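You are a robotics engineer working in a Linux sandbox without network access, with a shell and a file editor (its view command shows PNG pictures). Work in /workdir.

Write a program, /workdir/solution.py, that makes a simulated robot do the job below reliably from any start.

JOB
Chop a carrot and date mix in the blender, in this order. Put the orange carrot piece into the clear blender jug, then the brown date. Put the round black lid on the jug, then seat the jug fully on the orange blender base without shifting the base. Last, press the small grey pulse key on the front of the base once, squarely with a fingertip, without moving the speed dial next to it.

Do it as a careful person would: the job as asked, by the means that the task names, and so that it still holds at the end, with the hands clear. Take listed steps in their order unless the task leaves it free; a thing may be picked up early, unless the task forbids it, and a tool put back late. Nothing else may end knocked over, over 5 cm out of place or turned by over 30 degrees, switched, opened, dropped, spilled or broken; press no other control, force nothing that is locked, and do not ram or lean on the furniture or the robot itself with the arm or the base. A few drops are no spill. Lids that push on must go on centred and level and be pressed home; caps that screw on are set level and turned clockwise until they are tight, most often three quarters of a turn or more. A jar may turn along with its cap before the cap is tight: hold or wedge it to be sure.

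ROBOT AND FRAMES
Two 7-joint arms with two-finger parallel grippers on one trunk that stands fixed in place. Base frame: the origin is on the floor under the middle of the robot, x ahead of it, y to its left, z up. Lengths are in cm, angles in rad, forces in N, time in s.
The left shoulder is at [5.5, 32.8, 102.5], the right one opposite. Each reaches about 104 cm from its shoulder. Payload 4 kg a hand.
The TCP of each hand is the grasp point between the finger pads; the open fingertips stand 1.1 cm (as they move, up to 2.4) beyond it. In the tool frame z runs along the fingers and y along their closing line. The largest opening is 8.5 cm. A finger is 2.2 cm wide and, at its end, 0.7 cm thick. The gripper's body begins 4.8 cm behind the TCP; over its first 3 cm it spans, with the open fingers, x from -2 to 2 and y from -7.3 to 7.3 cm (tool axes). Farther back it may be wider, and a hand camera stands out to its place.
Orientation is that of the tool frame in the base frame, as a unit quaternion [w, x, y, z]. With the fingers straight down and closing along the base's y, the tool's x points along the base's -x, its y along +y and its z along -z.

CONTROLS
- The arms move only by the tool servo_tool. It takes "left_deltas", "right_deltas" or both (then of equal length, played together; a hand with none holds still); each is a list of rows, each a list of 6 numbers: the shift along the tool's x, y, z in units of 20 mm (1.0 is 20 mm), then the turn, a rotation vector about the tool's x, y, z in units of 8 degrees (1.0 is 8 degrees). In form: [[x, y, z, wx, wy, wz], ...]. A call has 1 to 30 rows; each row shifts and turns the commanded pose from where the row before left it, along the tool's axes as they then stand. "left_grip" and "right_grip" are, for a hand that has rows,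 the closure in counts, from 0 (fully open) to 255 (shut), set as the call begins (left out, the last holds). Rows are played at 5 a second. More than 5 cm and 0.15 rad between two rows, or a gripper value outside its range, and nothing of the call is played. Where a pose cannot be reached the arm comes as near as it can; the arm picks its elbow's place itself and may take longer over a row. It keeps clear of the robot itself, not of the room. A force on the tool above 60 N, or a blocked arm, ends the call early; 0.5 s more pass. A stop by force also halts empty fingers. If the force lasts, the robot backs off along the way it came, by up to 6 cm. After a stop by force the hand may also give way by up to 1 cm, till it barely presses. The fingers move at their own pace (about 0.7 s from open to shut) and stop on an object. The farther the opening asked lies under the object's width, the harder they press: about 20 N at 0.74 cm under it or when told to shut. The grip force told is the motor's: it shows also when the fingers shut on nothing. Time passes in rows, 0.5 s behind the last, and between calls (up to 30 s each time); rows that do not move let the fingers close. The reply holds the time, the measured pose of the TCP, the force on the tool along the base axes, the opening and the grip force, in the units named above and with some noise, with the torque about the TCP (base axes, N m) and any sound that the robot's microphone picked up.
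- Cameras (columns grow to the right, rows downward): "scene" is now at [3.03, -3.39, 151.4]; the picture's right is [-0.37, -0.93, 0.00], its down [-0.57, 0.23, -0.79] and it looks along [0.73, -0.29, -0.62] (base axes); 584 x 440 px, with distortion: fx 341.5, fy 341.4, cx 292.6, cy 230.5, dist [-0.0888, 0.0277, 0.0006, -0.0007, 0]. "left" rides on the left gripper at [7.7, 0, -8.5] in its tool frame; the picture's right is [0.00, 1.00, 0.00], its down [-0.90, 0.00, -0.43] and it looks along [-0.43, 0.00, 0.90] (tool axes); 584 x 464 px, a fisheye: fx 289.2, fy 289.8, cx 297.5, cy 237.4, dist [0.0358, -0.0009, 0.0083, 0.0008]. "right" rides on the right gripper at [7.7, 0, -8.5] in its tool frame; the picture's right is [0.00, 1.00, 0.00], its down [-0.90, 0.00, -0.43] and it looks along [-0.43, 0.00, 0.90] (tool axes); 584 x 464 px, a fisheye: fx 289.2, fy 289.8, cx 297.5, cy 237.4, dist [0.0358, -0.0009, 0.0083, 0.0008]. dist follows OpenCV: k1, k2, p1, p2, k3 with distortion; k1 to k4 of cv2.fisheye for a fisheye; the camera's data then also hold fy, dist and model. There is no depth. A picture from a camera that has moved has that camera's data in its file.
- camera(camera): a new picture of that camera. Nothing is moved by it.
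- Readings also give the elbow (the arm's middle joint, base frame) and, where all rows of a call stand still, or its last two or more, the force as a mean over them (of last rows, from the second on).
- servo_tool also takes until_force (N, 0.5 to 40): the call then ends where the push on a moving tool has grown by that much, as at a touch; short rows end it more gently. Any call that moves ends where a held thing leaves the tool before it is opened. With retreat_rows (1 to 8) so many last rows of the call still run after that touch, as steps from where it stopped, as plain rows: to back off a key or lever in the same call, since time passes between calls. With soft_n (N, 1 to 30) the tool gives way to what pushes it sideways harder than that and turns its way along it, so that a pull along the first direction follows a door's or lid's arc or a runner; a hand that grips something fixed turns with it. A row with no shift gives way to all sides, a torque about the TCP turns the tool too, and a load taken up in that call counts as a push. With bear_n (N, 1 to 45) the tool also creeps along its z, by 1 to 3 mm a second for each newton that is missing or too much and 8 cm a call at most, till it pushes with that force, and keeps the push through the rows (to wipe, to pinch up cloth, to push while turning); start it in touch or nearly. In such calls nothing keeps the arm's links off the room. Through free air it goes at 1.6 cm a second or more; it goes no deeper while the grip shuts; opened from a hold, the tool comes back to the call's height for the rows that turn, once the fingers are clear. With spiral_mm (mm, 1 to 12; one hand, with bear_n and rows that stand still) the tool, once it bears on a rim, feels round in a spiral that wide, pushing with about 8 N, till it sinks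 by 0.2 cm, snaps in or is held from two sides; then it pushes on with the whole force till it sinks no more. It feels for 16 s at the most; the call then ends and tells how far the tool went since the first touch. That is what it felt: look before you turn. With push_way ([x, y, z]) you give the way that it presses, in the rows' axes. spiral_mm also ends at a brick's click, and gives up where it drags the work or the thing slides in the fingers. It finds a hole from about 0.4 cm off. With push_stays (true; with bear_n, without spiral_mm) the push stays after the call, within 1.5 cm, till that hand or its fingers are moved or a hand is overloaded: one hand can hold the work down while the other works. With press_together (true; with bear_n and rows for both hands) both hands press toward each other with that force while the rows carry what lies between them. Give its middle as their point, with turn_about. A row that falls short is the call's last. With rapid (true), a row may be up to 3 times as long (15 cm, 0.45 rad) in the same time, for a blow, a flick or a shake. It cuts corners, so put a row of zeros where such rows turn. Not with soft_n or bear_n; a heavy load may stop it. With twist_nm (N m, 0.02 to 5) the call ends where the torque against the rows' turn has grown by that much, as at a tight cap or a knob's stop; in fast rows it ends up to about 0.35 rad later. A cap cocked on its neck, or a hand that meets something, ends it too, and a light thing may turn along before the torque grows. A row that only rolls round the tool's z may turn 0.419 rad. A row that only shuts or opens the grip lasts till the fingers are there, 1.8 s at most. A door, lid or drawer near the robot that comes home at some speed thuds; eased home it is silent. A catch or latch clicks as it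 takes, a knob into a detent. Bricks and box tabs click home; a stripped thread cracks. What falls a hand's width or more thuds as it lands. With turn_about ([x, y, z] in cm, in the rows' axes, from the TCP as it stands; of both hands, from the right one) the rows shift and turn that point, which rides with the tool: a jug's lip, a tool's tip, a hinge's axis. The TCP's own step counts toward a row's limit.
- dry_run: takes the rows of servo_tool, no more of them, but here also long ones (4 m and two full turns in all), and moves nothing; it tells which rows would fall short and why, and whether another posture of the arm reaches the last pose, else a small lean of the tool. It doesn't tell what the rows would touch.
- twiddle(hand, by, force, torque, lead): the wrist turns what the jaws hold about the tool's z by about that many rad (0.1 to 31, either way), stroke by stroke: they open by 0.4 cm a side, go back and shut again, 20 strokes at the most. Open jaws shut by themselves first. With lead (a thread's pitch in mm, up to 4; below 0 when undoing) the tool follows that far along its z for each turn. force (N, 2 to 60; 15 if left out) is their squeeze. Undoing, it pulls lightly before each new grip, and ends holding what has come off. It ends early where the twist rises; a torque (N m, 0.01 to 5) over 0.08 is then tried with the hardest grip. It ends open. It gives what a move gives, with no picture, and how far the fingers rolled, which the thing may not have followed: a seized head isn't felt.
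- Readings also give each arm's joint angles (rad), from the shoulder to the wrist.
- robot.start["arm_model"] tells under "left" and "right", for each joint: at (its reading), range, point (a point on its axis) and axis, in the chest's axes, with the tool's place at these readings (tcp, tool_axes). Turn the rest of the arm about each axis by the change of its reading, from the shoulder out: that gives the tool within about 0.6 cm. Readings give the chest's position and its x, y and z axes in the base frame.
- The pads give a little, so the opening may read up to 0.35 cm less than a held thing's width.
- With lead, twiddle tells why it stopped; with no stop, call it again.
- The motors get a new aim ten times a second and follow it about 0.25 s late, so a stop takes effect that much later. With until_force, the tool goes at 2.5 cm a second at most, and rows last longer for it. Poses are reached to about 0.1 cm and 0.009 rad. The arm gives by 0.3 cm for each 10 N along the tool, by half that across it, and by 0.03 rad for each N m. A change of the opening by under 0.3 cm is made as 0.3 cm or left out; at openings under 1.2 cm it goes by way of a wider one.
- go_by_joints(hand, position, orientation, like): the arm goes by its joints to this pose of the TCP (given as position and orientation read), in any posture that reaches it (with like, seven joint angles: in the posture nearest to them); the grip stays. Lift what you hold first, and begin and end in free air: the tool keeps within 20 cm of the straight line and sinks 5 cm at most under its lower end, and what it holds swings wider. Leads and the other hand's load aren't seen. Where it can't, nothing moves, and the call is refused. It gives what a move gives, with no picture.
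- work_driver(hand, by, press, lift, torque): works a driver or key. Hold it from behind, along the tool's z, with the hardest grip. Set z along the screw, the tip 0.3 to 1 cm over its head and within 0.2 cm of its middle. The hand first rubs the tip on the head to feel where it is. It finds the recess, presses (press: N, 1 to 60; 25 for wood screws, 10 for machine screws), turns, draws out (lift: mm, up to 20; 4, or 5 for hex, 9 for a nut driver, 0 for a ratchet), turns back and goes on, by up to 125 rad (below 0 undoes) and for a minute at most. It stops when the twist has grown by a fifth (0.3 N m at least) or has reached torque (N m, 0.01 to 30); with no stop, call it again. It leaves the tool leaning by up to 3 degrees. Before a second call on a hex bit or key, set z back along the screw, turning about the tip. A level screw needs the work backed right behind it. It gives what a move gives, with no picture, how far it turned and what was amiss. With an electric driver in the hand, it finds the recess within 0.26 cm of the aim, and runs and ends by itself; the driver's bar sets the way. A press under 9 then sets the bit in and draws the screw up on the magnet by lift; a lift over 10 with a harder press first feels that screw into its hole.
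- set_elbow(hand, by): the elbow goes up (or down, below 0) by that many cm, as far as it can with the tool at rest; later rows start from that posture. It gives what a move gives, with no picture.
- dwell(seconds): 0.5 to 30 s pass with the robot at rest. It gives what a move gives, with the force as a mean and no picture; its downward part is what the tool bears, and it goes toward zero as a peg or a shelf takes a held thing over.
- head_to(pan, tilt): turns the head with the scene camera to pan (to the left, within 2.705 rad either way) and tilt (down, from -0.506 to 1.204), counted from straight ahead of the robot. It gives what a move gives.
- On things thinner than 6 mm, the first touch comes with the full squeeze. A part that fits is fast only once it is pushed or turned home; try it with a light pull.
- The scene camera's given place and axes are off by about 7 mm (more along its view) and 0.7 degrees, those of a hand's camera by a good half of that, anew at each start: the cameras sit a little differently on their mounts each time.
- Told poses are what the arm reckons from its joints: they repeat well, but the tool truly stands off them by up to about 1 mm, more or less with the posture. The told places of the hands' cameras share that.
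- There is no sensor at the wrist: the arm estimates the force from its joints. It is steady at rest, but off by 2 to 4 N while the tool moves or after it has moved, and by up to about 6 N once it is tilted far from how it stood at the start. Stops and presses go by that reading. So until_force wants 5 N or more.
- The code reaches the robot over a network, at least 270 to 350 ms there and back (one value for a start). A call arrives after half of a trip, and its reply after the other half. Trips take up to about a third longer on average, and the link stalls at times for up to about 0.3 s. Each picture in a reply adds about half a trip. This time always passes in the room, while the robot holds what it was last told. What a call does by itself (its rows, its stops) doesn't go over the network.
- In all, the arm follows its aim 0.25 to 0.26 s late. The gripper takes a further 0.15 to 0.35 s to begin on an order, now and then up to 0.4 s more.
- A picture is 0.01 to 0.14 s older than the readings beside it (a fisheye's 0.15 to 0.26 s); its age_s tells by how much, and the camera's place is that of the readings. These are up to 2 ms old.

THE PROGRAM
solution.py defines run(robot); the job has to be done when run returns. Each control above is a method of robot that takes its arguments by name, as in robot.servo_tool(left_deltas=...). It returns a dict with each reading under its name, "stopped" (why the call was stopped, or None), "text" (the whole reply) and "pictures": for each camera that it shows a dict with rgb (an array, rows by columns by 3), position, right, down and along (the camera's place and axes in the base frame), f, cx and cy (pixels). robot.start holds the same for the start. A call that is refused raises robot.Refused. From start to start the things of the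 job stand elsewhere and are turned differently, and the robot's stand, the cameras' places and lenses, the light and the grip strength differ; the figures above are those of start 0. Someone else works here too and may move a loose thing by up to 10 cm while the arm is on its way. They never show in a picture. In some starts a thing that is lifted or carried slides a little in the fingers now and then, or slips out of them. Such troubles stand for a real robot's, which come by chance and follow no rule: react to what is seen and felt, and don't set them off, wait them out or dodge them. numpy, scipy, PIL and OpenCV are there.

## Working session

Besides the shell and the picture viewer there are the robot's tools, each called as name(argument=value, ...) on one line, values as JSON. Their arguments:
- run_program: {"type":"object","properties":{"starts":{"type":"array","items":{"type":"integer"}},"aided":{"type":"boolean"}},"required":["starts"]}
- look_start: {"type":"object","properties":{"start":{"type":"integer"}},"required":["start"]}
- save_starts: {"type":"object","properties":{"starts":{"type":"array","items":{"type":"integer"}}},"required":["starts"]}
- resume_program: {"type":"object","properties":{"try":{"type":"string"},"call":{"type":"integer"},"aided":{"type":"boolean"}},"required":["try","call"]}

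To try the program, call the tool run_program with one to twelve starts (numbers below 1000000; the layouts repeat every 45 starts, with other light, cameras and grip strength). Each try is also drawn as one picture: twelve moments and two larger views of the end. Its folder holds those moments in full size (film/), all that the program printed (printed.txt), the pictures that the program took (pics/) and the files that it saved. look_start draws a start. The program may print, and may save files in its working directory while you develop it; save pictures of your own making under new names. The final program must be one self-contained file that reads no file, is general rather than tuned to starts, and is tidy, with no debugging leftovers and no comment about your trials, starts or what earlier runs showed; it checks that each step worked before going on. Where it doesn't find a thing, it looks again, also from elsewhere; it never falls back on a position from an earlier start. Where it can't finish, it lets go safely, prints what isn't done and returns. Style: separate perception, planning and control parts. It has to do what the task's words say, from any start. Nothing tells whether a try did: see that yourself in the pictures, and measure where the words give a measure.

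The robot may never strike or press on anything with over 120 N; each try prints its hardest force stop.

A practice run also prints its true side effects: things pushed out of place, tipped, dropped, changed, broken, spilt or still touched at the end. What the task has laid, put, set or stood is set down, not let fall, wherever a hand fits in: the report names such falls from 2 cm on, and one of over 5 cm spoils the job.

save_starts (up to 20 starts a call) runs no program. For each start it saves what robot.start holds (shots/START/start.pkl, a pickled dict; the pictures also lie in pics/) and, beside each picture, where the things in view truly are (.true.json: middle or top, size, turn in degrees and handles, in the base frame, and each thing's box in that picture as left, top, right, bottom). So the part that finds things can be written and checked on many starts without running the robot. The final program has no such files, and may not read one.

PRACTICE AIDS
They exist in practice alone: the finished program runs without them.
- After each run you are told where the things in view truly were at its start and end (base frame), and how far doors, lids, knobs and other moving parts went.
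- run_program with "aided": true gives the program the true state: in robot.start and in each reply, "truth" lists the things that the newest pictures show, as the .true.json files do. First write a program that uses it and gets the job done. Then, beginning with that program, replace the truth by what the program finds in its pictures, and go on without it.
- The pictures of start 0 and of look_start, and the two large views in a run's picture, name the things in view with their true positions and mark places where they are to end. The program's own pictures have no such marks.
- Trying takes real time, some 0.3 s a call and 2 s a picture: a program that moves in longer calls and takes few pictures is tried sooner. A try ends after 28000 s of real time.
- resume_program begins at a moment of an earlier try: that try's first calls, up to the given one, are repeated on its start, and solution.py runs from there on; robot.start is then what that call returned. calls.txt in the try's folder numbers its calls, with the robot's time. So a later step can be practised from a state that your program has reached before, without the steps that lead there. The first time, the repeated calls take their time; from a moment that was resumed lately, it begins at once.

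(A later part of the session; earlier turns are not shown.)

```bash
cd /workdir && cat src/b3_find.py src/b4_kitchen.py
```

```text
# ======================================================================================
# Perception: finding the things
# ======================================================================================

def find_mount_error(views, mount):
    """How a hand camera truly sits against its told place, from the open fingers in its pictures."""
    fingers = Edges(OPEN_GRIPPER.points - mount.p, OPEN_GRIPPER.along, OPEN_GRIPPER.lighter)
    steps = np.arange(-1, 1.01, 0.14)
    places = mount.p + np.stack(np.meshgrid(steps, steps, 1.5 * steps), -1).reshape(-1, 3)
    scores = outline_scores(views, lambda eye: fingers, [Pose(places)], 2.5)[0]
    matches = [fit_outline(views, lambda eye: fingers, Pose(places[i]), [0.3] * 3 + [0.005] * 3, (7, 5, 3, 2, 2))
               for i in best_apart(scores, places, 0.35, 4)]
    best = max(matches, key=lambda match: match.support)
    return Match(mount.inverse() @ Pose(mount.p) @ best.pose.inverse() @ mount, best.support, best.seen)


def white_of(picture):
    """The colour in which a camera shows grey things."""
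    pixels = picture["rgb"][::3, ::3].reshape(-1, 3).astype(float)
    pixels = pixels[pixels.mean(1) >= min(30, np.median(pixels.mean(1)))] + 1
    return np.median(pixels / pixels.mean(1, keepdims=True), 0)


def is_orange(rgb):
    red, green, blue = np.moveaxis(rgb, -1, 0)
    return (red > 1.75 * blue) & (red > 1.28 * green) & (green > 1.18 * blue) & (red > 45)


@dataclass(eq=False)
class Patch:
    """A level square to search, kept to the inside of a box if one is given, and how far things may lean on it."""
    centre: np.ndarray
    radius: float
    bounds: object = None
    lean: float = 0.0

    def grid(self, step):
        steps = np.arange(-self.radius, self.radius + step / 2, step)
        return self.centre + np.dstack([*np.meshgrid(steps, steps), np.zeros((len(steps), len(steps)))])

    def holds(self, points):
        return np.ones(points.shape[:-1], bool) if self.bounds is None else self.bounds.distance(points) <= 0

    def places(self, step):
        points = self.grid(step).reshape(-1, 3)
        return points[self.holds(points)]


def likely_poses(view, outline, patch, yaws, count, step=0.8, height=0.0):
    """The upright poses on a patch at which the outline of a thing of that height matches a picture best."""
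    places = patch.places(step)
    sights = unit(places[:, None] + np.outer([0, 0.5, 1], height * UP) - view.eye)
    places = places[(sights @ view.camera.R[:, 2]).max(1) > np.cos(60 * DEG)]
    if not len(places):
        return []
    blur = np.clip(0.45 * step * view.focal[0] / np.median(norm(places + height / 2 * UP - view.eye)), 1.2, 5)
    scores = outline_scores([view], outline, [Pose.upright(places, yaw) for yaw in yaws], blur)
    return [Pose.upright(places[i], yaws[np.argmax(scores[:, i])]) for i in best_apart(scores.max(0), places, 2.0, count)]


def best_match(matches, support, seen):
    return max((match for match in matches if match.support >= support and match.seen >= seen),
               key=lambda match: match.support, default=None)


def find_base(view, level, last=None):
    """The blender's base: where it last stood, or else among the large orange areas of a picture."""
    if last is not None and (match := best_match([refit_base(view, last)], 0.55, 70)):
        return match
    orange = (is_orange(cv2.GaussianBlur(view.rgb, (0, 0), 1.0)) & (view.free > 0.5)).astype(np.uint8)
    _, _, stats, middles = cv2.connectedComponentsWithStats(cv2.morphologyEx(orange, cv2.MORPH_CLOSE, np.ones((15, 15))))
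    matches = []
    for i in 1 + np.argsort(-stats[1:, 4])[:2]:
        spot = view.on_level(middles[i], level + 11)
        if stats[i, 4] * (norm(spot - view.eye) / view.focal[0]) ** 2 < 35:
            continue
        away = bearing(spot - view.eye)
        patch = Patch(spot + 4 * heading(away) - 11 * UP, 11)
        for guess in likely_poses(view, base_outline, patch, away + np.arange(-70, 71, 14) * DEG, 3, 1.0, 18):
            matches.append(refit_base(view, guess))
    return best_match(matches, 0.5, 70)


def refit_base(view, guess):
    return fit_outline([view], joined(base_outline, key_outline), guess, (1.5, 1.5, 0.5, 0, 0, 0.15), (8, 5, 3, 2, 2))


def find_jug(view, patch, lidded, last=None):
    """The standing jug; where its handle is not seen it keeps its last turn."""
    body = joined(foot_outline, wall_outline, top_outline if lidded else rim_outline)
    yaws = [last.yaw if last else 0.0]
    guesses = [guess for rough in likely_poses(view, joined(body, shadow_outline), patch, yaws, 3, height=25)
               for guess in likely_poses(view, body, Patch(rough.p, 2.25), yaws, 1, 0.25, 25)] + ([last] if last else [])
    matches = [fit_outline([view], body, guess, (1, 1, 0.3, patch.lean, patch.lean, 0), (8, 5, 3, 2, 2))
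               for guess in guesses]
    match = best_match(matches, 0.4, 50)
    if match is None:
        return None
    turns = [match.pose @ Pose.upright(np.zeros(3), angle) for angle in np.arange(0, 360, 3) * DEG]
    blur = np.clip(0.25 * view.focal[0] / norm(match.pose.p + 16 * UP - view.eye), 1.2, 5)
    guess = turns[np.argmax(outline_scores([view], handle_outline, turns, blur))]
    support = 0.45 if last and guess.gap_to(last, 10) < 3 else 0.65
    handle = best_match([fit_outline([view], handle_outline, guess, (0.2, 0.2, 0.2, 0, 0, 0.06))], support, 24)
    if handle is None:
        sure = overhead(view.eye - match.pose.p) or (match.support > 0.62 and match.seen > 75)
        return replace(match, whole=False, sure=sure)
    return fit_outline([view], joined(body, handle_outline), handle.pose, (0.5, 0.5, 0.2, patch.lean, patch.lean, 0.06))


def find_hooked_jug(view, guess):
    """The jug with the fingers in its handle; its foot can only have strayed along them or downward."""
    outline = joined(wall_outline, top_outline, handle_outline, foot_outline)
    matches = [fit_outline([view], outline, guess.shifted(guess.R @ [0, along, -down]), (0.2, 0.5, 0.4, 0.04, 0.015, 0.015),
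                           (20, 12, 8, 5, 3, 3), 16 * UP) for along, down in ((0, 0), (0, 0.7), (-0.6, 0), (0.6, 0))]
    match = best_match(matches, 0.42, 30)
    return match and replace(match, pose=Pose(guess.at(guess.local(match.pose.p) * [0, 1, 1]), guess.R))


def find_lid(view, patch):
    """The lid, lying with its knob up."""
    matches = [fit_outline([view], lid_outline, guess, (1, 1, 0.15 + 10 * patch.lean, patch.lean, patch.lean, 0),
                           (10, 6, 4, 3, 2, 2)) for guess in likely_poses(view, lid_outline, patch, [0.0], 3)]
    return best_match([match for match in matches if is_black_disc(view, match.pose)], 0.5, 20)


def find_held_lid(view, guess):
    """The lid in the fingers, where it may have slid or sagged."""
    matches = [fit_outline([view], lid_outline, guess.shifted(guess.R @ [along, 0, -down]), (0.6, 0.15, 0.5, 0.01, 0.06, 0),
                           (14, 8, 4, 3, 2)) for along in (0, -1, 1) for down in (0, 1)]
    return best_match(matches, 0.5, 14)


def find_lid_on_jug(view, jug):
    """The jug by its own outline, and the pose of the lid on it."""
    own = joined(foot_outline, wall_outline, handle_outline)
    match = find_jug(view, Patch(jug.p, 4), True, jug)
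    if match is None or not match.whole:
        return None
    jug = best_match([fit_outline([view], own, match.pose, (0.5, 0.5, 0.2, 0, 0, 0.06))], 0.5, 80)
    lid = find_lid(view, Patch(match.pose.at(LID_ON_JUG.p), 4, lean=0.06))
    return jug and lid and (jug.pose, lid.pose)


def find_jug_on_base(view, jug, base):
    jug, base = find_jug(view, Patch(jug.p, 4, lean=0.06), True, jug), find_base(view, base.p[2], base)
    return jug and base and jug.whole and (base.pose, jug.pose)


def is_black_disc(view, lid):
    shades = []
    for radii in ((2, 4, 5.5, 7), (9.5, 11)):
        points = lid.at(np.vstack([ROUND * radius + 2 * UP for radius in radii]))
        shades.append(sample(view.channels, view.project(points))[view.sees(points), GREY])
    return min(map(len, shades)) > 20 and np.percentile(shades[0], 80) < 0.72 * np.median(shades[1])


def top_view(view, patch, height, step):
    """A patch as seen from above at some height: its points, their colours and which of them are seen."""
    points = patch.grid(step) + UP * height
    return points, sample(cv2.GaussianBlur(view.rgb, (0, 0), 0.8), view.project(points)), view.sees(points)


def spot_shape(view, points, height, depth):
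    """The pose and half sizes of a thing that covers these points of a top view, its depth smeared along the sight."""
    middle = points.mean(0)
    slant = (middle - view.eye)[:2] / (view.eye - middle)[2]
    spreads, axes = np.linalg.eigh(np.cov(points[:, :2].T) - np.outer(slant, slant) * depth ** 2 / 12)
    return Pose.upright(middle - height * UP, bearing(axes[:, 1])), 2 * np.sqrt(np.maximum(spreads[::-1], 0))


def find_carrot(view, patch, step=0.15):
    """The carrot piece: an orange spot of its size that is wholly in view."""
    length, radius, height = CARROT_HALF
    points, colours, seen = top_view(view, patch, height, step)
    labels, _ = ndimage.label(ndimage.binary_opening(is_orange(colours), iterations=3))
    matches = []
    for number, box in enumerate(ndimage.find_objects(labels), 1):
        inside = labels[box] == number
        pose, _ = spot_shape(view, points[box][inside], height, 2 * height)
        share = inside.sum() * step ** 2 / (4 * length * radius) * unit(view.eye - pose.at(height * UP))[2]
        if patch.holds(pose.p) and seen[box][inside].mean() > 0.8:
            matches.append(Match(pose, min(share, 1 / share), inside.sum()))
    return best_match(matches, 0.4, 1)


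def find_date(view, patch, step=0.2):
    """The date: a spot of its size that is darker and browner than all around it."""
    points, colours, seen = top_view(view, patch, DATE_HALF[2], step)
    red, green, blue = cv2.split(cv2.GaussianBlur(colours, (0, 0), 0.2 / step) + 1)
    shade, redness = green + blue, 2 * red / (green + blue)
    tone = np.log(redness ** 3 / shade)
    shifts = np.round(ROUND[::3, :2] * 2.8 / step).astype(int)
    around = np.sort([np.roll(shade, shift, (0, 1)) for shift in shifts], 0)[2:6].mean(0)
    darkness = (1 - shade / around) * np.clip((redness - 1.06) / 0.1, 0, 1) * seen * patch.holds(points)
    matches = []
    for i in best_apart(darkness.ravel() - 0.25, points.reshape(-1, 3), 3.0, 5):
        distance = norm(points - points.reshape(-1, 3)[i])
        contrast = tone - np.median(tone[np.abs(distance - 3) < 0.5])
        labels, _ = ndimage.label((contrast > 0.6 * contrast[distance < 1].max()) & (redness > 1.06))
        inside = (labels == labels.flat[i]) & (labels > 0)
        if inside.sum() * step ** 2 > 1 and np.median(redness[inside]) < 1.5:
            pose, (length, radius) = spot_shape(view, points[inside], DATE_HALF[2], 1.3)
            if 1.1 < length < 2.3 and radius < 1.5:
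                score = np.median(contrast[inside])
                matches.append(Match(pose, score, inside.sum(), sure=score > 0.85 and unit(view.eye - pose.p)[2] > 0.52))
    return best_match(matches, 0.7, 1)


def find_piece(name, view, patch):
    return (find_carrot if name == "carrot" else find_date)(view, patch)


def find_in_jug(name, view, jug):
    floor = jug.at(JUG_FOOT[2] * UP)
    return find_piece(name, view, Patch(floor, 9, Column(floor - UP, JUG_FLOOR_RADIUS, 10)))


# ======================================================================================
# Perception: the cameras and what is known of the room
# ======================================================================================

COUNTER = 84.9


class Eyes:
    """Makes views of pictures. Pictures that show a hand's open fingers correct the place of its camera."""
    FINGER_VIEWS = 4

    def __init__(self, pictures):
        self.whites = {camera: [] for camera in pictures}
        self.errors = {camera: Pose(np.zeros(3)) for camera in pictures}
        self.finger_views = {side: [] for side in SIDES}

    def view(self, camera, picture, arms, of_load=False):
        """A view without the parts that the arms hide; their loads hide things too, unless the view is of them."""
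        self.whites[camera].append(white_of(picture))
        for arm in arms:
            if arm.side == camera and arm.load is None and abs(arm.opening - FULL_OPENING) < 0.1:
                self.calibrate(camera, picture, arm.pose)
        balls = [arm.chain.balls(arm.q, hand_balls(arm.opening) if of_load else arm.hand()) for arm in arms]
        blockers = np.vstack([np.column_stack([centres[0], radii]) for centres, radii in balls])
        return View(picture, told_camera(picture) @ self.errors[camera], np.median(self.whites[camera], 0), blockers)

    def calibrate(self, side, picture, tool):
        views = self.finger_views[side]
        if len(views) < self.FINGER_VIEWS:
            mount = views[0].camera if views else tool.inverse() @ told_camera(picture)
            views.append(View(picture, mount))
            match = find_mount_error(views, mount)
            if match.support > 0.4:
                self.errors[side] = match.pose

    def align_head(self, sightings):
        """Turn the head's camera so that it sees things where the hands' cameras saw them at the same time."""
        turns = [np.cross(unit(view.camera.local(match.pose.p)), unit(view.camera.local(near.pose.p)))
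                 for (name, view, match), (same, hand_view, near) in product(sightings, repeat=2)
                 if name == same and hand_view.fisheye and not view.fisheye and norm(match.pose.p - near.pose.p) < 6]
        if turns:
            self.errors["scene"] = Pose(np.zeros(3), turn(np.median(turns, 0)))


class Kitchen:
    """The things as last seen, and the zones to keep out of, laid out from where the blender's base is found."""

    def __init__(self):
        self.things, self.ranges = {}, {}
        self.loose = ["base", "jug", "lid", "carrot", "date"]
        self.lidded = self.handle_seen = False
        self.frame = self.worktop = self.drop = None
        self.zones = [Box(Pose(np.zeros(3)), (-200, -200, 0), (200, 200, COUNTER + 18), 2.0)]

    def lay_out(self, base):
        frame = self.frame = Pose.upright(np.r_[base.p[:2], COUNTER], base.yaw)
        self.worktop = Box(frame, (-30, -15, -5), (15, 105, 50))
        self.drop = Drop(frame, (-300, -300, -90), (-28, 300, 200), 7.0)
        counter = [Box(frame, (-28, -60, -90), (30, 300, -0.5), 0.8), Box(frame, (-28, -60, -90), (30, 300, -4))]
        walls = [Box(frame, (20, -200, -90), (90, 300, 200)), Box(frame, (-300, -100, -90), (90, -47, 200))]
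        cupboards = [Box(frame, (-15, 18, 68), (30, 300, 200)), Box(frame, (-300, -60, 68), (-55, -12, 200))]
        sink_and_juicer = [Box(frame, (-300, -60, -90), (-38, 13, 3), 2.5), Box(frame, (-9, 21, 0), (14, 47, 26), 3.0)]
        vessels = [Column(frame.at([x, y, 0]), radius, height) for x, y, radius, height in (
            (-50.5, -17, 9.2, 35), (-50.5, -17, 4, 43), (-71.5, -6, 12.8, 39), (-71.5, -6, 5, 49), (-88.5, -0.6, 3.6, 33),
            (-7, -21, 8, 25), (-22.5, -39, 13, 25), (1, 30, 5, 36), (0, 58, 8, 18), (-10, 114, 17, 17))]
        self.zones = counter + walls + cupboards + sink_and_juicer + vessels

    def solids(self):
        """The things' names and shapes."""
        for name, pose in self.things.items():
            if name == "base":
                yield name, Box(pose, (-11, -9.8, 0), (9.8, 9.8, 15.5), 2.0)
                yield name, Column(pose.p, 6.5, BASE_RING[3], 2.0)
            elif name == "jug":
                yield name, Column(pose.p, 5.8, 9, 3.0)
                yield name, Column(pose.p + 9 * UP, 6.7, 9, 3.0, bore=5.9)
                yield name, Column(pose.p + 18 * UP, 7.5, 7, 3.0, bore=6.9)
                yield "handle", Rod(pose.at([10, 0, 10]), pose.at([10, 0, 22]), 1.5, 3.0)
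            elif name in PIECES:
                length, radius, _ = PIECES[name]
                yield name, Rod(pose.at([radius - length, 0, radius]), pose.at([length - radius, 0, radius]), radius, 1.5)
            if name == "lid" or (name == "jug" and self.lidded):
                underside = pose.p if name == "lid" else pose.at(LID_ON_JUG.p)
                yield name, Column(underside, 8.0, 3.0, 2.0)
                yield name, Column(underside, 3.0, 5.2, 2.0)

    def obstacles(self, margins):
        """All obstacles; some things may be given other margins, and with a margin of 0 they are left out."""
        solids = [replace(solid, margin=margins.get(name, solid.margin)) for name, solid in self.solids()]
        return BODY + self.zones + [solid for solid in solids if solid.margin > 0]

    def patch(self, name, anywhere):
        if anywhere or name not in self.things:
            return Patch(self.frame.at([-8, 45, 0]), 62, self.worktop)
        last = self.things[name].p
        return Patch(last, 14, lean=0.06) if last[2] > COUNTER + 5 else Patch(np.r_[last[:2], COUNTER], 14)

    def look_alikes(self, name):
        """Balls around the other orange and brown things, and around what shows through the jug and its handle."""
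        balls = [("base", (0, 0, 10), 14), ("jug", (0, 0, 6), 6.5), ("jug", (9, 0, 13), 3.5), ("jug", (9, 0, 19), 3.5),
                 ("carrot", (0, 0, 1.5), 3.4), ("room", (-2, 59, 15), 8)]
        frames = dict(self.things, room=self.frame)
        return [np.r_[frames[other].at(place), radius] for other, place, radius in balls
                if other != name and other in frames]

    def find(self, name, view, anywhere):
        """Look for a thing in a view, near its last place or anywhere on the counter."""
        if name == "base":
            return find_base(view, COUNTER, self.things.get(name))
        if self.frame is None:
            return None
        patch = self.patch(name, anywhere)
        if name == "jug":
            return find_jug(view, patch, self.lidded, self.things.get(name))
        if name == "lid":
            return find_lid(view, patch)
        return find_piece(name, view.without(self.look_alikes(name)), patch)

    def spot(self, name, view, anywhere=False, wanted=True):
        """Find a thing and note its pose; an earlier sighting from nearer by holds till the thing is seen to move.

        An unsure match at a new place only counts for a piece that is wanted, since a closer look will follow."""
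        match = self.find(name, view, anywhere)
        if match is None:
            return None
        last = self.things.get(name)
        if name in PIECES and last is not None and match.pose.angle_to(last) > np.pi / 2:
            match.pose = match.pose.turned(np.pi * UP, match.pose.p)
        distance = norm(match.pose.p - view.eye)
        moved = last is None or match.pose.gap_to(last, 4) > 0.6 + (max(distance, self.ranges[name]) / 60) ** 2
        if moved and not (match.sure or (wanted and name in PIECES)):
            return None
        if name == "jug":
            self.handle_seen = match.whole or (self.handle_seen and not moved)
        if moved or distance < 1.2 * self.ranges[name]:
            if name == "base" and (last is None or (not moved and norm((last.p - self.frame.p)[:2]) < 0.1)):
                self.lay_out(match.pose)
            self.things[name], self.ranges[name] = match.pose, distance
        return match

    def take_away(self, name):
        self.loose.remove(name)
        return self.things.pop(name)

    def expect(self, name, pose):
        """Note that a thing is out of the hand, and where it should now be."""
        if name not in self.loose:
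            self.loose.append(name)
        self.things[name], self.ranges[name] = Pose.upright(pose.p, 0.0 if name == "lid" else pose.yaw), 80.0
```

```bash
cd /workdir && cat src/a_head.py src/c1_plan.py
```

```text
"""Carrot and date into the blender jug, lid on, jug onto the base, one pulse.

Lengths are in cm, angles in rad, forces in N, all in the robot's base frame unless said otherwise.
The parts are: geometry, perception, planning, control, and the steps of the job.
"""
from contextlib import suppress
from copy import copy
from dataclasses import dataclass, field, replace
from functools import partial
from itertools import islice, product

import cv2
import numpy as np
from scipy import ndimage
from scipy.spatial.transform import Rotation

# ======================================================================================
# Geometry
# ======================================================================================

UP = np.array([0.0, 0.0, 1.0])
DEG = np.pi / 180
RANDOM = np.random.default_rng(0)


class Trouble(Exception):
    """A step has not worked."""


class OutOfReach(Trouble):
    """No free way was found."""


class Missed(Trouble):
    """A thing has not come to its place, but may stay in the hand for another go."""


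class Slipped(Trouble):
    """The fingers have lost what they held."""


def unit(v):
    return v / np.maximum(norm(v), 1e-12)[..., None]


def norm(v):
    return np.sqrt(np.einsum("...i,...i", v, v))


def wrap(angle):
    return (angle + np.pi) % (2 * np.pi) - np.pi


def heading(yaw):
    return np.stack([np.cos(yaw), np.sin(yaw), np.zeros_like(yaw, float)], -1)


def bearing(v):
    return np.arctan2(v[..., 1], v[..., 0])


def turn(rotvec):
    return Rotation.from_rotvec(rotvec).as_matrix()


def turn_vector(matrix):
    return Rotation.from_matrix(matrix).as_rotvec()


@dataclass(eq=False)
class Pose:
    """A frame: its origin p and its axes, the columns of R."""
    p: np.ndarray
    R: np.ndarray = field(default_factory=lambda: np.eye(3))

    @staticmethod
    def upright(p, yaw=0.0):
        return Pose(np.array(p, float), turn(UP * yaw))

    def __matmul__(self, other):
        return Pose(self.at(other.p), self.R @ other.R)

    def at(self, local):
        return np.asarray(local, float) @ self.R.T + self.p

    def local(self, points):
        return (np.asarray(points, float) - self.p) @ self.R

    def inverse(self):
        return Pose(-self.p @ self.R, self.R.T)

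    def shifted(self, by):
        return Pose(self.p + by, self.R)

    def back(self, distance):
        return self.shifted(-distance * self.R[:, 2])

    def turned(self, rotvec, about):
        matrix = turn(rotvec)
        return Pose(about + matrix @ (self.p - about), matrix @ self.R)

    def angle_to(self, other):
        return norm(turn_vector(self.R.T @ other.R))

    def gap_to(self, other, lever):
        """The distance to another pose, with the turn between them counted at a lever's length."""
        return norm(other.p - self.p) + lever * self.angle_to(other)

    def steps_to(self, other, step, turn_step):
        """Evenly spaced poses on the straight way to another pose, that one included."""
        spin = turn_vector(self.R.T @ other.R)
        count = int(np.ceil(max(norm(other.p - self.p) / step, norm(spin) / turn_step, 1e-6)))
        return [Pose(self.p + (other.p - self.p) * t, self.R @ turn(spin * t))
                for t in np.arange(1, count + 1) / count]

    @property
    def yaw(self):
        return bearing(self.R[:, 0])

    @property
    def tilt(self):
        return np.arccos(np.clip(self.R[2, 2], -1, 1))


def tool_pose(p, yaw, pitch, roll=0.0):
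    """Fingers pointing to the heading yaw, pitch below level; at roll 0 the camera is on top."""
    z = np.cos(pitch) * heading(yaw) - np.sin(pitch) * UP
    x = np.sin(pitch) * heading(yaw) + np.cos(pitch) * UP
    return Pose(np.array(p, float), np.column_stack([x, np.cross(z, x), z]) @ turn(UP * roll))


@dataclass(eq=False)
class Column:
    """An upright round solid, hollow if it has a bore. The margin is the distance to keep from it."""
    foot: np.ndarray
    radius: float
    height: float
    margin: float = 4.0
    bore: float = -np.inf

    def distance(self, points):
        local = points - self.foot
        radius = np.hypot(local[..., 0], local[..., 1])
        out = np.maximum(radius - self.radius, self.bore - radius)
        over = np.abs(local[..., 2] - self.height / 2) - self.height / 2
        return np.hypot(np.maximum(out, 0), np.maximum(over, 0)) + np.minimum(np.maximum(out, over), 0)


@dataclass(eq=False)
class Box:
    """A solid between two corners in a frame."""
    frame: Pose
    low: tuple
    high: tuple
    margin: float = 4.0

    def distance(self, points):
        local = self.frame.local(points)
        out = np.maximum(self.low - local, local - self.high)
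        return norm(np.maximum(out, 0)) + np.minimum(out.max(-1), 0)


class Drop(Box):
    """Room in which a load would fall to the floor if it slipped; only the load is to keep out of it."""


@dataclass(eq=False)
class Rod:
    """A solid around the line between two points."""
    a: np.ndarray
    b: np.ndarray
    radius: float
    margin: float = 4.0

    def distance(self, points):
        along = self.b - self.a
        t = np.clip(((points - self.a) * along).sum(-1) / (along * along).sum(-1), 0, 1)
        return norm(points - self.a - t[..., None] * along) - self.radius


@dataclass(eq=False)
class Group:
    """Several solids taken as one."""
    solids: list
    margin: float = 4.0

    def distance(self, points):
        return np.min([solid.distance(points) for solid in self.solids], 0)


# ======================================================================================
# The robot's build
# ======================================================================================

SIDES = ("left", "right")
FULL_OPENING = 8.5
BODY = [Column(np.zeros(3), 9.0, 140.0, 2.0), Column(UP * 140, 12.0, 25.0, 1.0),
        Box(Pose(np.zeros(3)), (-15, -45, 0), (20, 45, 77))]
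# Each link's balls lie between two joints, at some share of the way, and have a radius.
LINK_BALLS = ([(1, 3, t, 5.8) for t in (0.25, 0.4, 0.55, 0.7)] + [(1, 3, 0.85, 6.5), (1, 3, 1.0, 7.5), (3, 5, 0.2, 6.5)]
              + [(3, 5, t, 5.5) for t in (0.4, 0.6, 0.8)] + [(3, 5, 1.0, 6.5)])


def fingertip(opening):
    """How far the fingertips stand beyond the TCP."""
    return 2.45 - 1.35 * (max(opening, 0) / FULL_OPENING) ** 2.3


def hand_balls(opening):
    """Balls (x, y, z, radius in the tool frame) that cover the fingers, gripper, camera and wrist."""
    half, tip = opening / 2, fingertip(opening)
    side = [(0, half + 0.4, tip - 1.1, 1.1), (0, half + 0.6, tip - 2.8, 1.3), (0, half + 1.5, tip - 5.4, 1.9),
            (0, 3.7 + 0.45 * half, -6.0, 2.0), (0, 4.4 + 0.2 * half, -8.0, 2.1), (0, 1.8, -7.0, 2.3),
            (8.2, 0.9, -10.0, 2.1), (-4.0, 0.9, -10.2, 2.3), (6.2, 2.8, -15.8, 2.5)]
    middle = [(0, 0, z, 4.3) for z in (-12.5, -16.0, -19.5, -23.0, -27.0)] + [(6.2, 0, -15.8, 2.5)]
    return np.array(side + [(x, -y, z, r) for x, y, z, r in side] + middle)


class Chain:
    """Kinematics of one arm, for many postures at once."""

    def __init__(self, start, side):
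        model = start["arm_model"][side]
        chest = Pose(np.array(start["chest position"]), np.array(start["chest axes"]).T)
        self.at = np.array(model["at"])
        self.low, self.high = np.array(model["range"]).T
        self.points = chest.at(model["point"])
        self.axes = unit(np.array(model["axis"]) @ chest.R.T)
        self.tool = chest @ Pose(np.array(model["tcp"]), turn(turn_vector(np.array(model["tool_axes"]).T)))
        self.skew = np.array([np.cross(np.eye(3), axis) for axis in self.axes])
        self.shoulder = self.points[1]
        self.wrist = self.tool.local(self.points[5])
        self.upper, self.lower = norm(np.diff(self.points[1::2], axis=0))

    def forward(self, q):
        """TCP, tool axes, joint places and joint axes of each posture."""
        change = (np.atleast_2d(q) - self.at)[:, :, None, None]
        turns = np.eye(3) + np.sin(change) * self.skew + (1 - np.cos(change)) * (self.skew @ self.skew)
        R, shift = np.tile(np.eye(3), (len(change), 1, 1)), 0.0
        points, axes = [], []
        for j in range(7):
            points.append(R @ self.points[j] + shift)
            axes.append(R @ self.axes[j])
            R = R @ turns[:, j]
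            shift = points[j] - R @ self.points[j]
        return R @ self.tool.p + shift, R @ self.tool.R, np.stack(points, 1), np.stack(axes, 1)

    def pose(self, q):
        tcp, R, _, _ = self.forward(q)
        return Pose(tcp[0], R[0])

    def reach(self, q, p, R, rounds):
        """Bring postures to tool poses by the least joint motion, as the robot's servo does."""
        for _ in range(rounds):
            tcp, tool, points, axes = self.forward(q)
            twist = 0.5 * np.cross(tool, R, axis=-2).sum(-1)
            cosine = 0.5 * ((tool * R).sum((-1, -2)) - 1)
            error = np.hstack([(p - tcp) / 30, unit(twist) * np.arctan2(norm(twist), cosine)[:, None]])
            Jt = np.concatenate([np.cross(axes, tcp[:, None] - points) / 30, axes], 2)
            step = (Jt @ np.linalg.solve(Jt.transpose(0, 2, 1) @ Jt + 0.002 * np.eye(6), error[..., None]))[..., 0]
            step /= np.maximum(1, 2 * np.abs(step).max(1, keepdims=True))
            q = np.clip(q + step, self.low + 0.03, self.high - 0.03)
        return q, norm(error) < 0.006

    def spans(self, poses):
        """Whether the wrist lies neither too near nor too far from the shoulder at all these tool poses."""
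        span = norm(np.array([pose.at(self.wrist) for pose in poses]) - self.shoulder)
        cosine = (span ** 2 - self.upper ** 2 - self.lower ** 2) / (2 * self.upper * self.lower)
        return np.cos(self.high[3] - 0.03) < cosine.min() and cosine.max() < np.cos(0.25)

    def slack(self, q):
        """How far each posture is from a joint's end or from a straight elbow."""
        return np.minimum(np.minimum(q - self.low, self.high - q).min(-1), q[..., 3] - 0.2)

    def droop(self, q):
        """How far each posture's elbow is swung away from its highest place."""
        joints = self.forward(q)[2]
        line = unit(joints[:, 5] - self.shoulder)
        sides = unit(np.cross(line, joints[:, 3] - self.shoulder)), unit(np.cross(line, UP))
        return np.arccos(np.clip((sides[0] * sides[1]).sum(-1), -1, 1))

    def balls(self, q, hand):
        """Centres and radii of balls that cover the links, and of the hand's balls, in each posture."""
        tcp, R, joints, _ = self.forward(q)
        links = np.stack([joints[:, a] + t * (joints[:, b] - joints[:, a]) for a, b, t, _ in LINK_BALLS], 1)
        centres = np.concatenate([links, hand[:, :3] @ R.transpose(0, 2, 1) + tcp[:, None]], 1)
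        return centres, np.r_[[ball[3] for ball in LINK_BALLS], hand[:, 3]]


# ======================================================================================
# Planning: postures and ways for an arm
# ======================================================================================

@dataclass(eq=False)
class Option:
    """One way to do a step: tool poses that are passed in straight lines."""
    poses: list
    cost: float = 0.0


@dataclass(eq=False)
class Plan:
    """An option, the arm's postures along it, and the straight moves that lead to it (None if by the joints)."""
    option: Option
    cost: float
    postures: np.ndarray
    lead: list = None


def sample_ways(ways):
    """Places and axes along several ways of equally many poses, step by step."""
    places = np.array([[pose.p for pose in way] for way in ways])
    axes = np.array([[pose.R for pose in way] for way in ways])
    yield places[:, 0], axes[:, 0]
    for k in range(places.shape[1] - 1):
        shift = places[:, k + 1] - places[:, k]
        spin = turn_vector(axes[:, k].transpose(0, 2, 1) @ axes[:, k + 1])
        count = int(np.ceil(max(norm(shift).max() / 3.0, norm(spin).max() / 0.17, 1)))
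        for t in np.arange(1, count + 1) / count:
            yield places[:, k] + t * shift, axes[:, k] @ turn(t * spin)


class ArmPlanner:
    """Plans for one arm in posture q. The obstacles on the way to a step may differ from those within it."""

    def __init__(self, chain, q, hand, on_the_way, within):
        self.chain, self.q, self.hand = chain, q, hand
        self.on_the_way, self.within = on_the_way, within

    def gaps(self, q, obstacles):
        """The distances from each obstacle, and last from the arm's own upper part, in each posture."""
        centres, radii = self.chain.balls(q, self.hand)
        links = len(LINK_BALLS)
        middle = centres[:, links:].mean(1)
        size = (norm(centres[0, links:] - middle[0]) + radii[links:]).max()
        gaps = []
        for obstacle in obstacles:
            if isinstance(obstacle, Drop):
                gaps.append(np.maximum(obstacle.distance(centres[:, -1]), 0))
                continue
            gap = obstacle.distance(middle) - size
            near = gap < obstacle.margin
            gap[near] = (obstacle.distance(centres[near, links:]) - radii[links:]).min(-1)
            gaps.append(np.minimum(gap, (obstacle.distance(centres[:, :links]) - radii[:links]).min(-1)))
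        own = [Rod(self.chain.shoulder, end, 5.5) for end in (centres[:, 5:6], self.chain.shoulder - 30 * UP)]
        gaps.append(np.min([rod.distance(centres[:, links:]) - radii[links:] for rod in own], (0, 2)))
        return np.array(gaps).T / ([obstacle.margin for obstacle in obstacles] + [3.0])

    def follow(self, ways, which, q, obstacles, least=0.0):
        """Follow the numbered ways from these postures: which get through, at what cost, and by what postures."""
        alive, cost, tracks = np.arange(len(q)), np.zeros(len(q)), []
        gaps, slack = np.ones((len(q), len(obstacles) + 1)), np.ones(len(q))
        for p, R in sample_ways(ways):
            if not len(alive):
                break
            moved, reached = self.chain.reach(q[alive], p[which[alive]], R[which[alive]], 4)
            jump = np.abs(moved - q[alive]).max(1)
            gaps[alive] = np.minimum(gaps[alive], self.gaps(moved, obstacles))
            slack[alive] = np.minimum(slack[alive], self.chain.slack(moved) / 0.3)
            cost[alive] += 2 * np.maximum(jump - 0.3, 0)
            q = q.copy()
            q[alive] = moved
            tracks.append(q)
            alive = alive[reached & (gaps[alive] >= least).all(1) & (jump < 0.7)]
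        cost += 2 * ((1 - gaps) ** 2).sum(1) + (1 - slack) ** 2
        return alive, cost[alive], np.stack(tracks or [q], 1)[alive]

    def rate(self, options, which, q, costs, leads):
        """Plans for the numbered options, begun in these postures."""
        alive, strain, tracks = self.follow([option.poses for option in options], which, q, self.within)
        if not len(alive):
            return []
        costs = costs[alive] + strain + 0.3 * self.chain.droop(q[alive]) ** 2
        return [Plan(options[i], options[i].cost + cost, track, leads and leads[i])
                for i, cost, track in zip(which[alive], costs, tracks)]

    def led_plans(self, options, rise):
        """Plans that reach their options in a straight line or, with a rise, up, across and down."""
        here = self.chain.pose(self.q)
        leads = [[option.poses[0]] for option in options]
        if rise is not None:
            leads = [[pose.shifted(UP * (max(here.p[2], goal.p[2]) + rise - pose.p[2])) for pose in (here, goal)] + [goal]
                     for goal, in leads]
        gaps = np.minimum(self.gaps(self.q, self.on_the_way)[0], 1)
        at_rest = 2 * ((1 - gaps) ** 2).sum() + max(1 - self.chain.slack(self.q) / 0.3, 0) ** 2
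        alive, strain, tracks = self.follow([[here] + lead for lead in leads], np.arange(len(leads)),
                                            np.tile(self.q, (len(leads), 1)), self.on_the_way, np.minimum(gaps - 0.1, 0))
        q = tracks[:, -1]
        return self.rate(options, alive, q, strain - at_rest + 0.05 * norm(q - self.q) + 0.01 * (rise or 0), leads)

    def joint_plans(self, options, cost):
        """Plans that begin in any posture."""
        which = np.repeat(np.arange(len(options)), min(900 // len(options), 120))
        seeds = RANDOM.uniform([-2.8, -1.3, -2.8, 0.5, -1.6, -0.6, -2.6], [2.8, 1.3, 2.8, 2.3, 1.6, 1.9, 2.6],
                               (len(which), 7))
        seeds[::3] = self.q + RANDOM.normal(0, 0.5, seeds[::3].shape)
        p, R = next(sample_ways([option.poses for option in options]))
        q, reached = self.chain.reach(seeds, p[which], R[which], 20)
        usable = reached & (self.chain.droop(q) < 1.5)
        which, q = which[usable], q[usable]
        return self.rate(options, which, q, cost + 0.05 * norm(q - self.q), None)

    def plans(self, options, joint_cost=0.5):
        """Plans for the options, best first; dearer options and ways are only tried while they may pay."""
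        options = sorted((option for option in options if self.chain.spans(option.poses)), key=lambda o: o.cost)
        plans, best = [], np.inf
        for batch in (options[i:i + 30] for i in range(0, len(options), 30)):
            for rise in (None, 0, 8, 20):
                if best > batch[0].cost + 0.3 + 0.01 * (rise or 0):
                    plans += self.led_plans(batch, rise)
                    best = min((plan.cost for plan in plans), default=np.inf)
            if best > batch[0].cost + 0.2 + joint_cost:
                plans += self.joint_plans(batch, joint_cost)
                best = min((plan.cost for plan in plans), default=np.inf)
        return sorted(plans, key=lambda plan: plan.cost)

    def legs_clear(self, starts, ends):
        """Whether straight joint moves keep their distance, or at least do not close in near tight ends."""
        starts, ends = np.broadcast_arrays(np.atleast_2d(starts), np.atleast_2d(ends))
        t = np.linspace(0, 1, int(np.clip(np.abs(ends - starts).max() / 0.08, 8, 40)))
        q = (starts[:, None] + t[:, None] * (ends - starts)[:, None]).reshape(-1, 7)
        wide = [replace(obstacle, margin=4.0) if obstacle not in BODY else obstacle for obstacle in self.on_the_way]
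        gap = self.gaps(q, wide).reshape(len(starts), len(t), -1)
        gained = (norm(ends - starts)[:, None] * t)[..., None]
        needed = np.minimum(0.9, np.minimum(gap[:, :1] + gained, gap[:, -1:] + gained[:, ::-1]) - 0.15)
        tcp = self.chain.forward(q)[0].reshape(len(starts), -1, 3)
        line = tcp[:, :1] + t[:, None] * (tcp[:, -1:] - tcp[:, :1])
        sag = np.minimum(tcp[:, 0, 2], tcp[:, -1, 2]) - tcp[..., 2].min(1)
        return (gap >= needed).all((1, 2)) & (norm(tcp - line).max(1) < 16) & (sag < 3.5)

    def route(self, goal):
        """Postures to pass by straight joint moves, ending with the goal, or None."""
        start = self.q
        if self.legs_clear(start, goal)[0]:
            return [goal]
        from_start, to_goal = np.empty((0, 7)), np.empty((0, 7))
        for spread in (0.25, 0.45, 0.7):
            via = start + RANDOM.random((400, 1)) * (goal - start) + RANDOM.normal(0, spread, (400, 7))
            via = via[(self.chain.slack(via) > 0.1) & (self.chain.droop(via) < 1.2)
                      & (self.gaps(via, self.on_the_way).min(1) > 1)]
            via = via[np.argsort(norm(via - start) + norm(via - goal))][:60]
            if not len(via):
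                continue
            out, on = self.legs_clear(start, via), self.legs_clear(via, goal)
            if (out & on).any():
                return [via[np.argmax(out & on)], goal]
            from_start, to_goal = np.vstack([from_start, via[out]]), np.vstack([to_goal, via[on]])
            length = norm(from_start - start)[:, None] + norm(from_start[:, None] - to_goal) + norm(to_goal - goal)
            if length.size:
                a, b = np.unravel_index(np.argsort(length, axis=None)[:100], length.shape)
                joined = self.legs_clear(from_start[a], to_goal[b])
                if joined.any():
                    return [from_start[a[np.argmax(joined)]], to_goal[b[np.argmax(joined)]], goal]
        return None

    def first_passable(self, plans):
        """The first plan that the arm can get to, and its route if that is by the joints."""
        tried = []
        for plan in plans:
            if plan.lead is not None:
                return plan, None
            if len(tried) < 4 and all(np.abs(plan.postures[0] - q).max() > 0.6 for q in tried):
                tried.append(plan.postures[0])
                route = self.route(plan.postures[0])
                if route is not None:
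                    return plan, route
        return None, None


def arm_obstacles(chain, q):
    """An arm in one posture, as obstacles for the other arm."""
    joints, tool = chain.forward(q)[2][0], chain.pose(q)
    return [Rod(joints[1], joints[3], 7.5), Rod(joints[3], joints[5], 7.0),
            Rod(joints[5], tool.p, 6.0), Rod(tool.at([2, 0, -13]), tool.at([2, 0, -7]), 9.0)]
```

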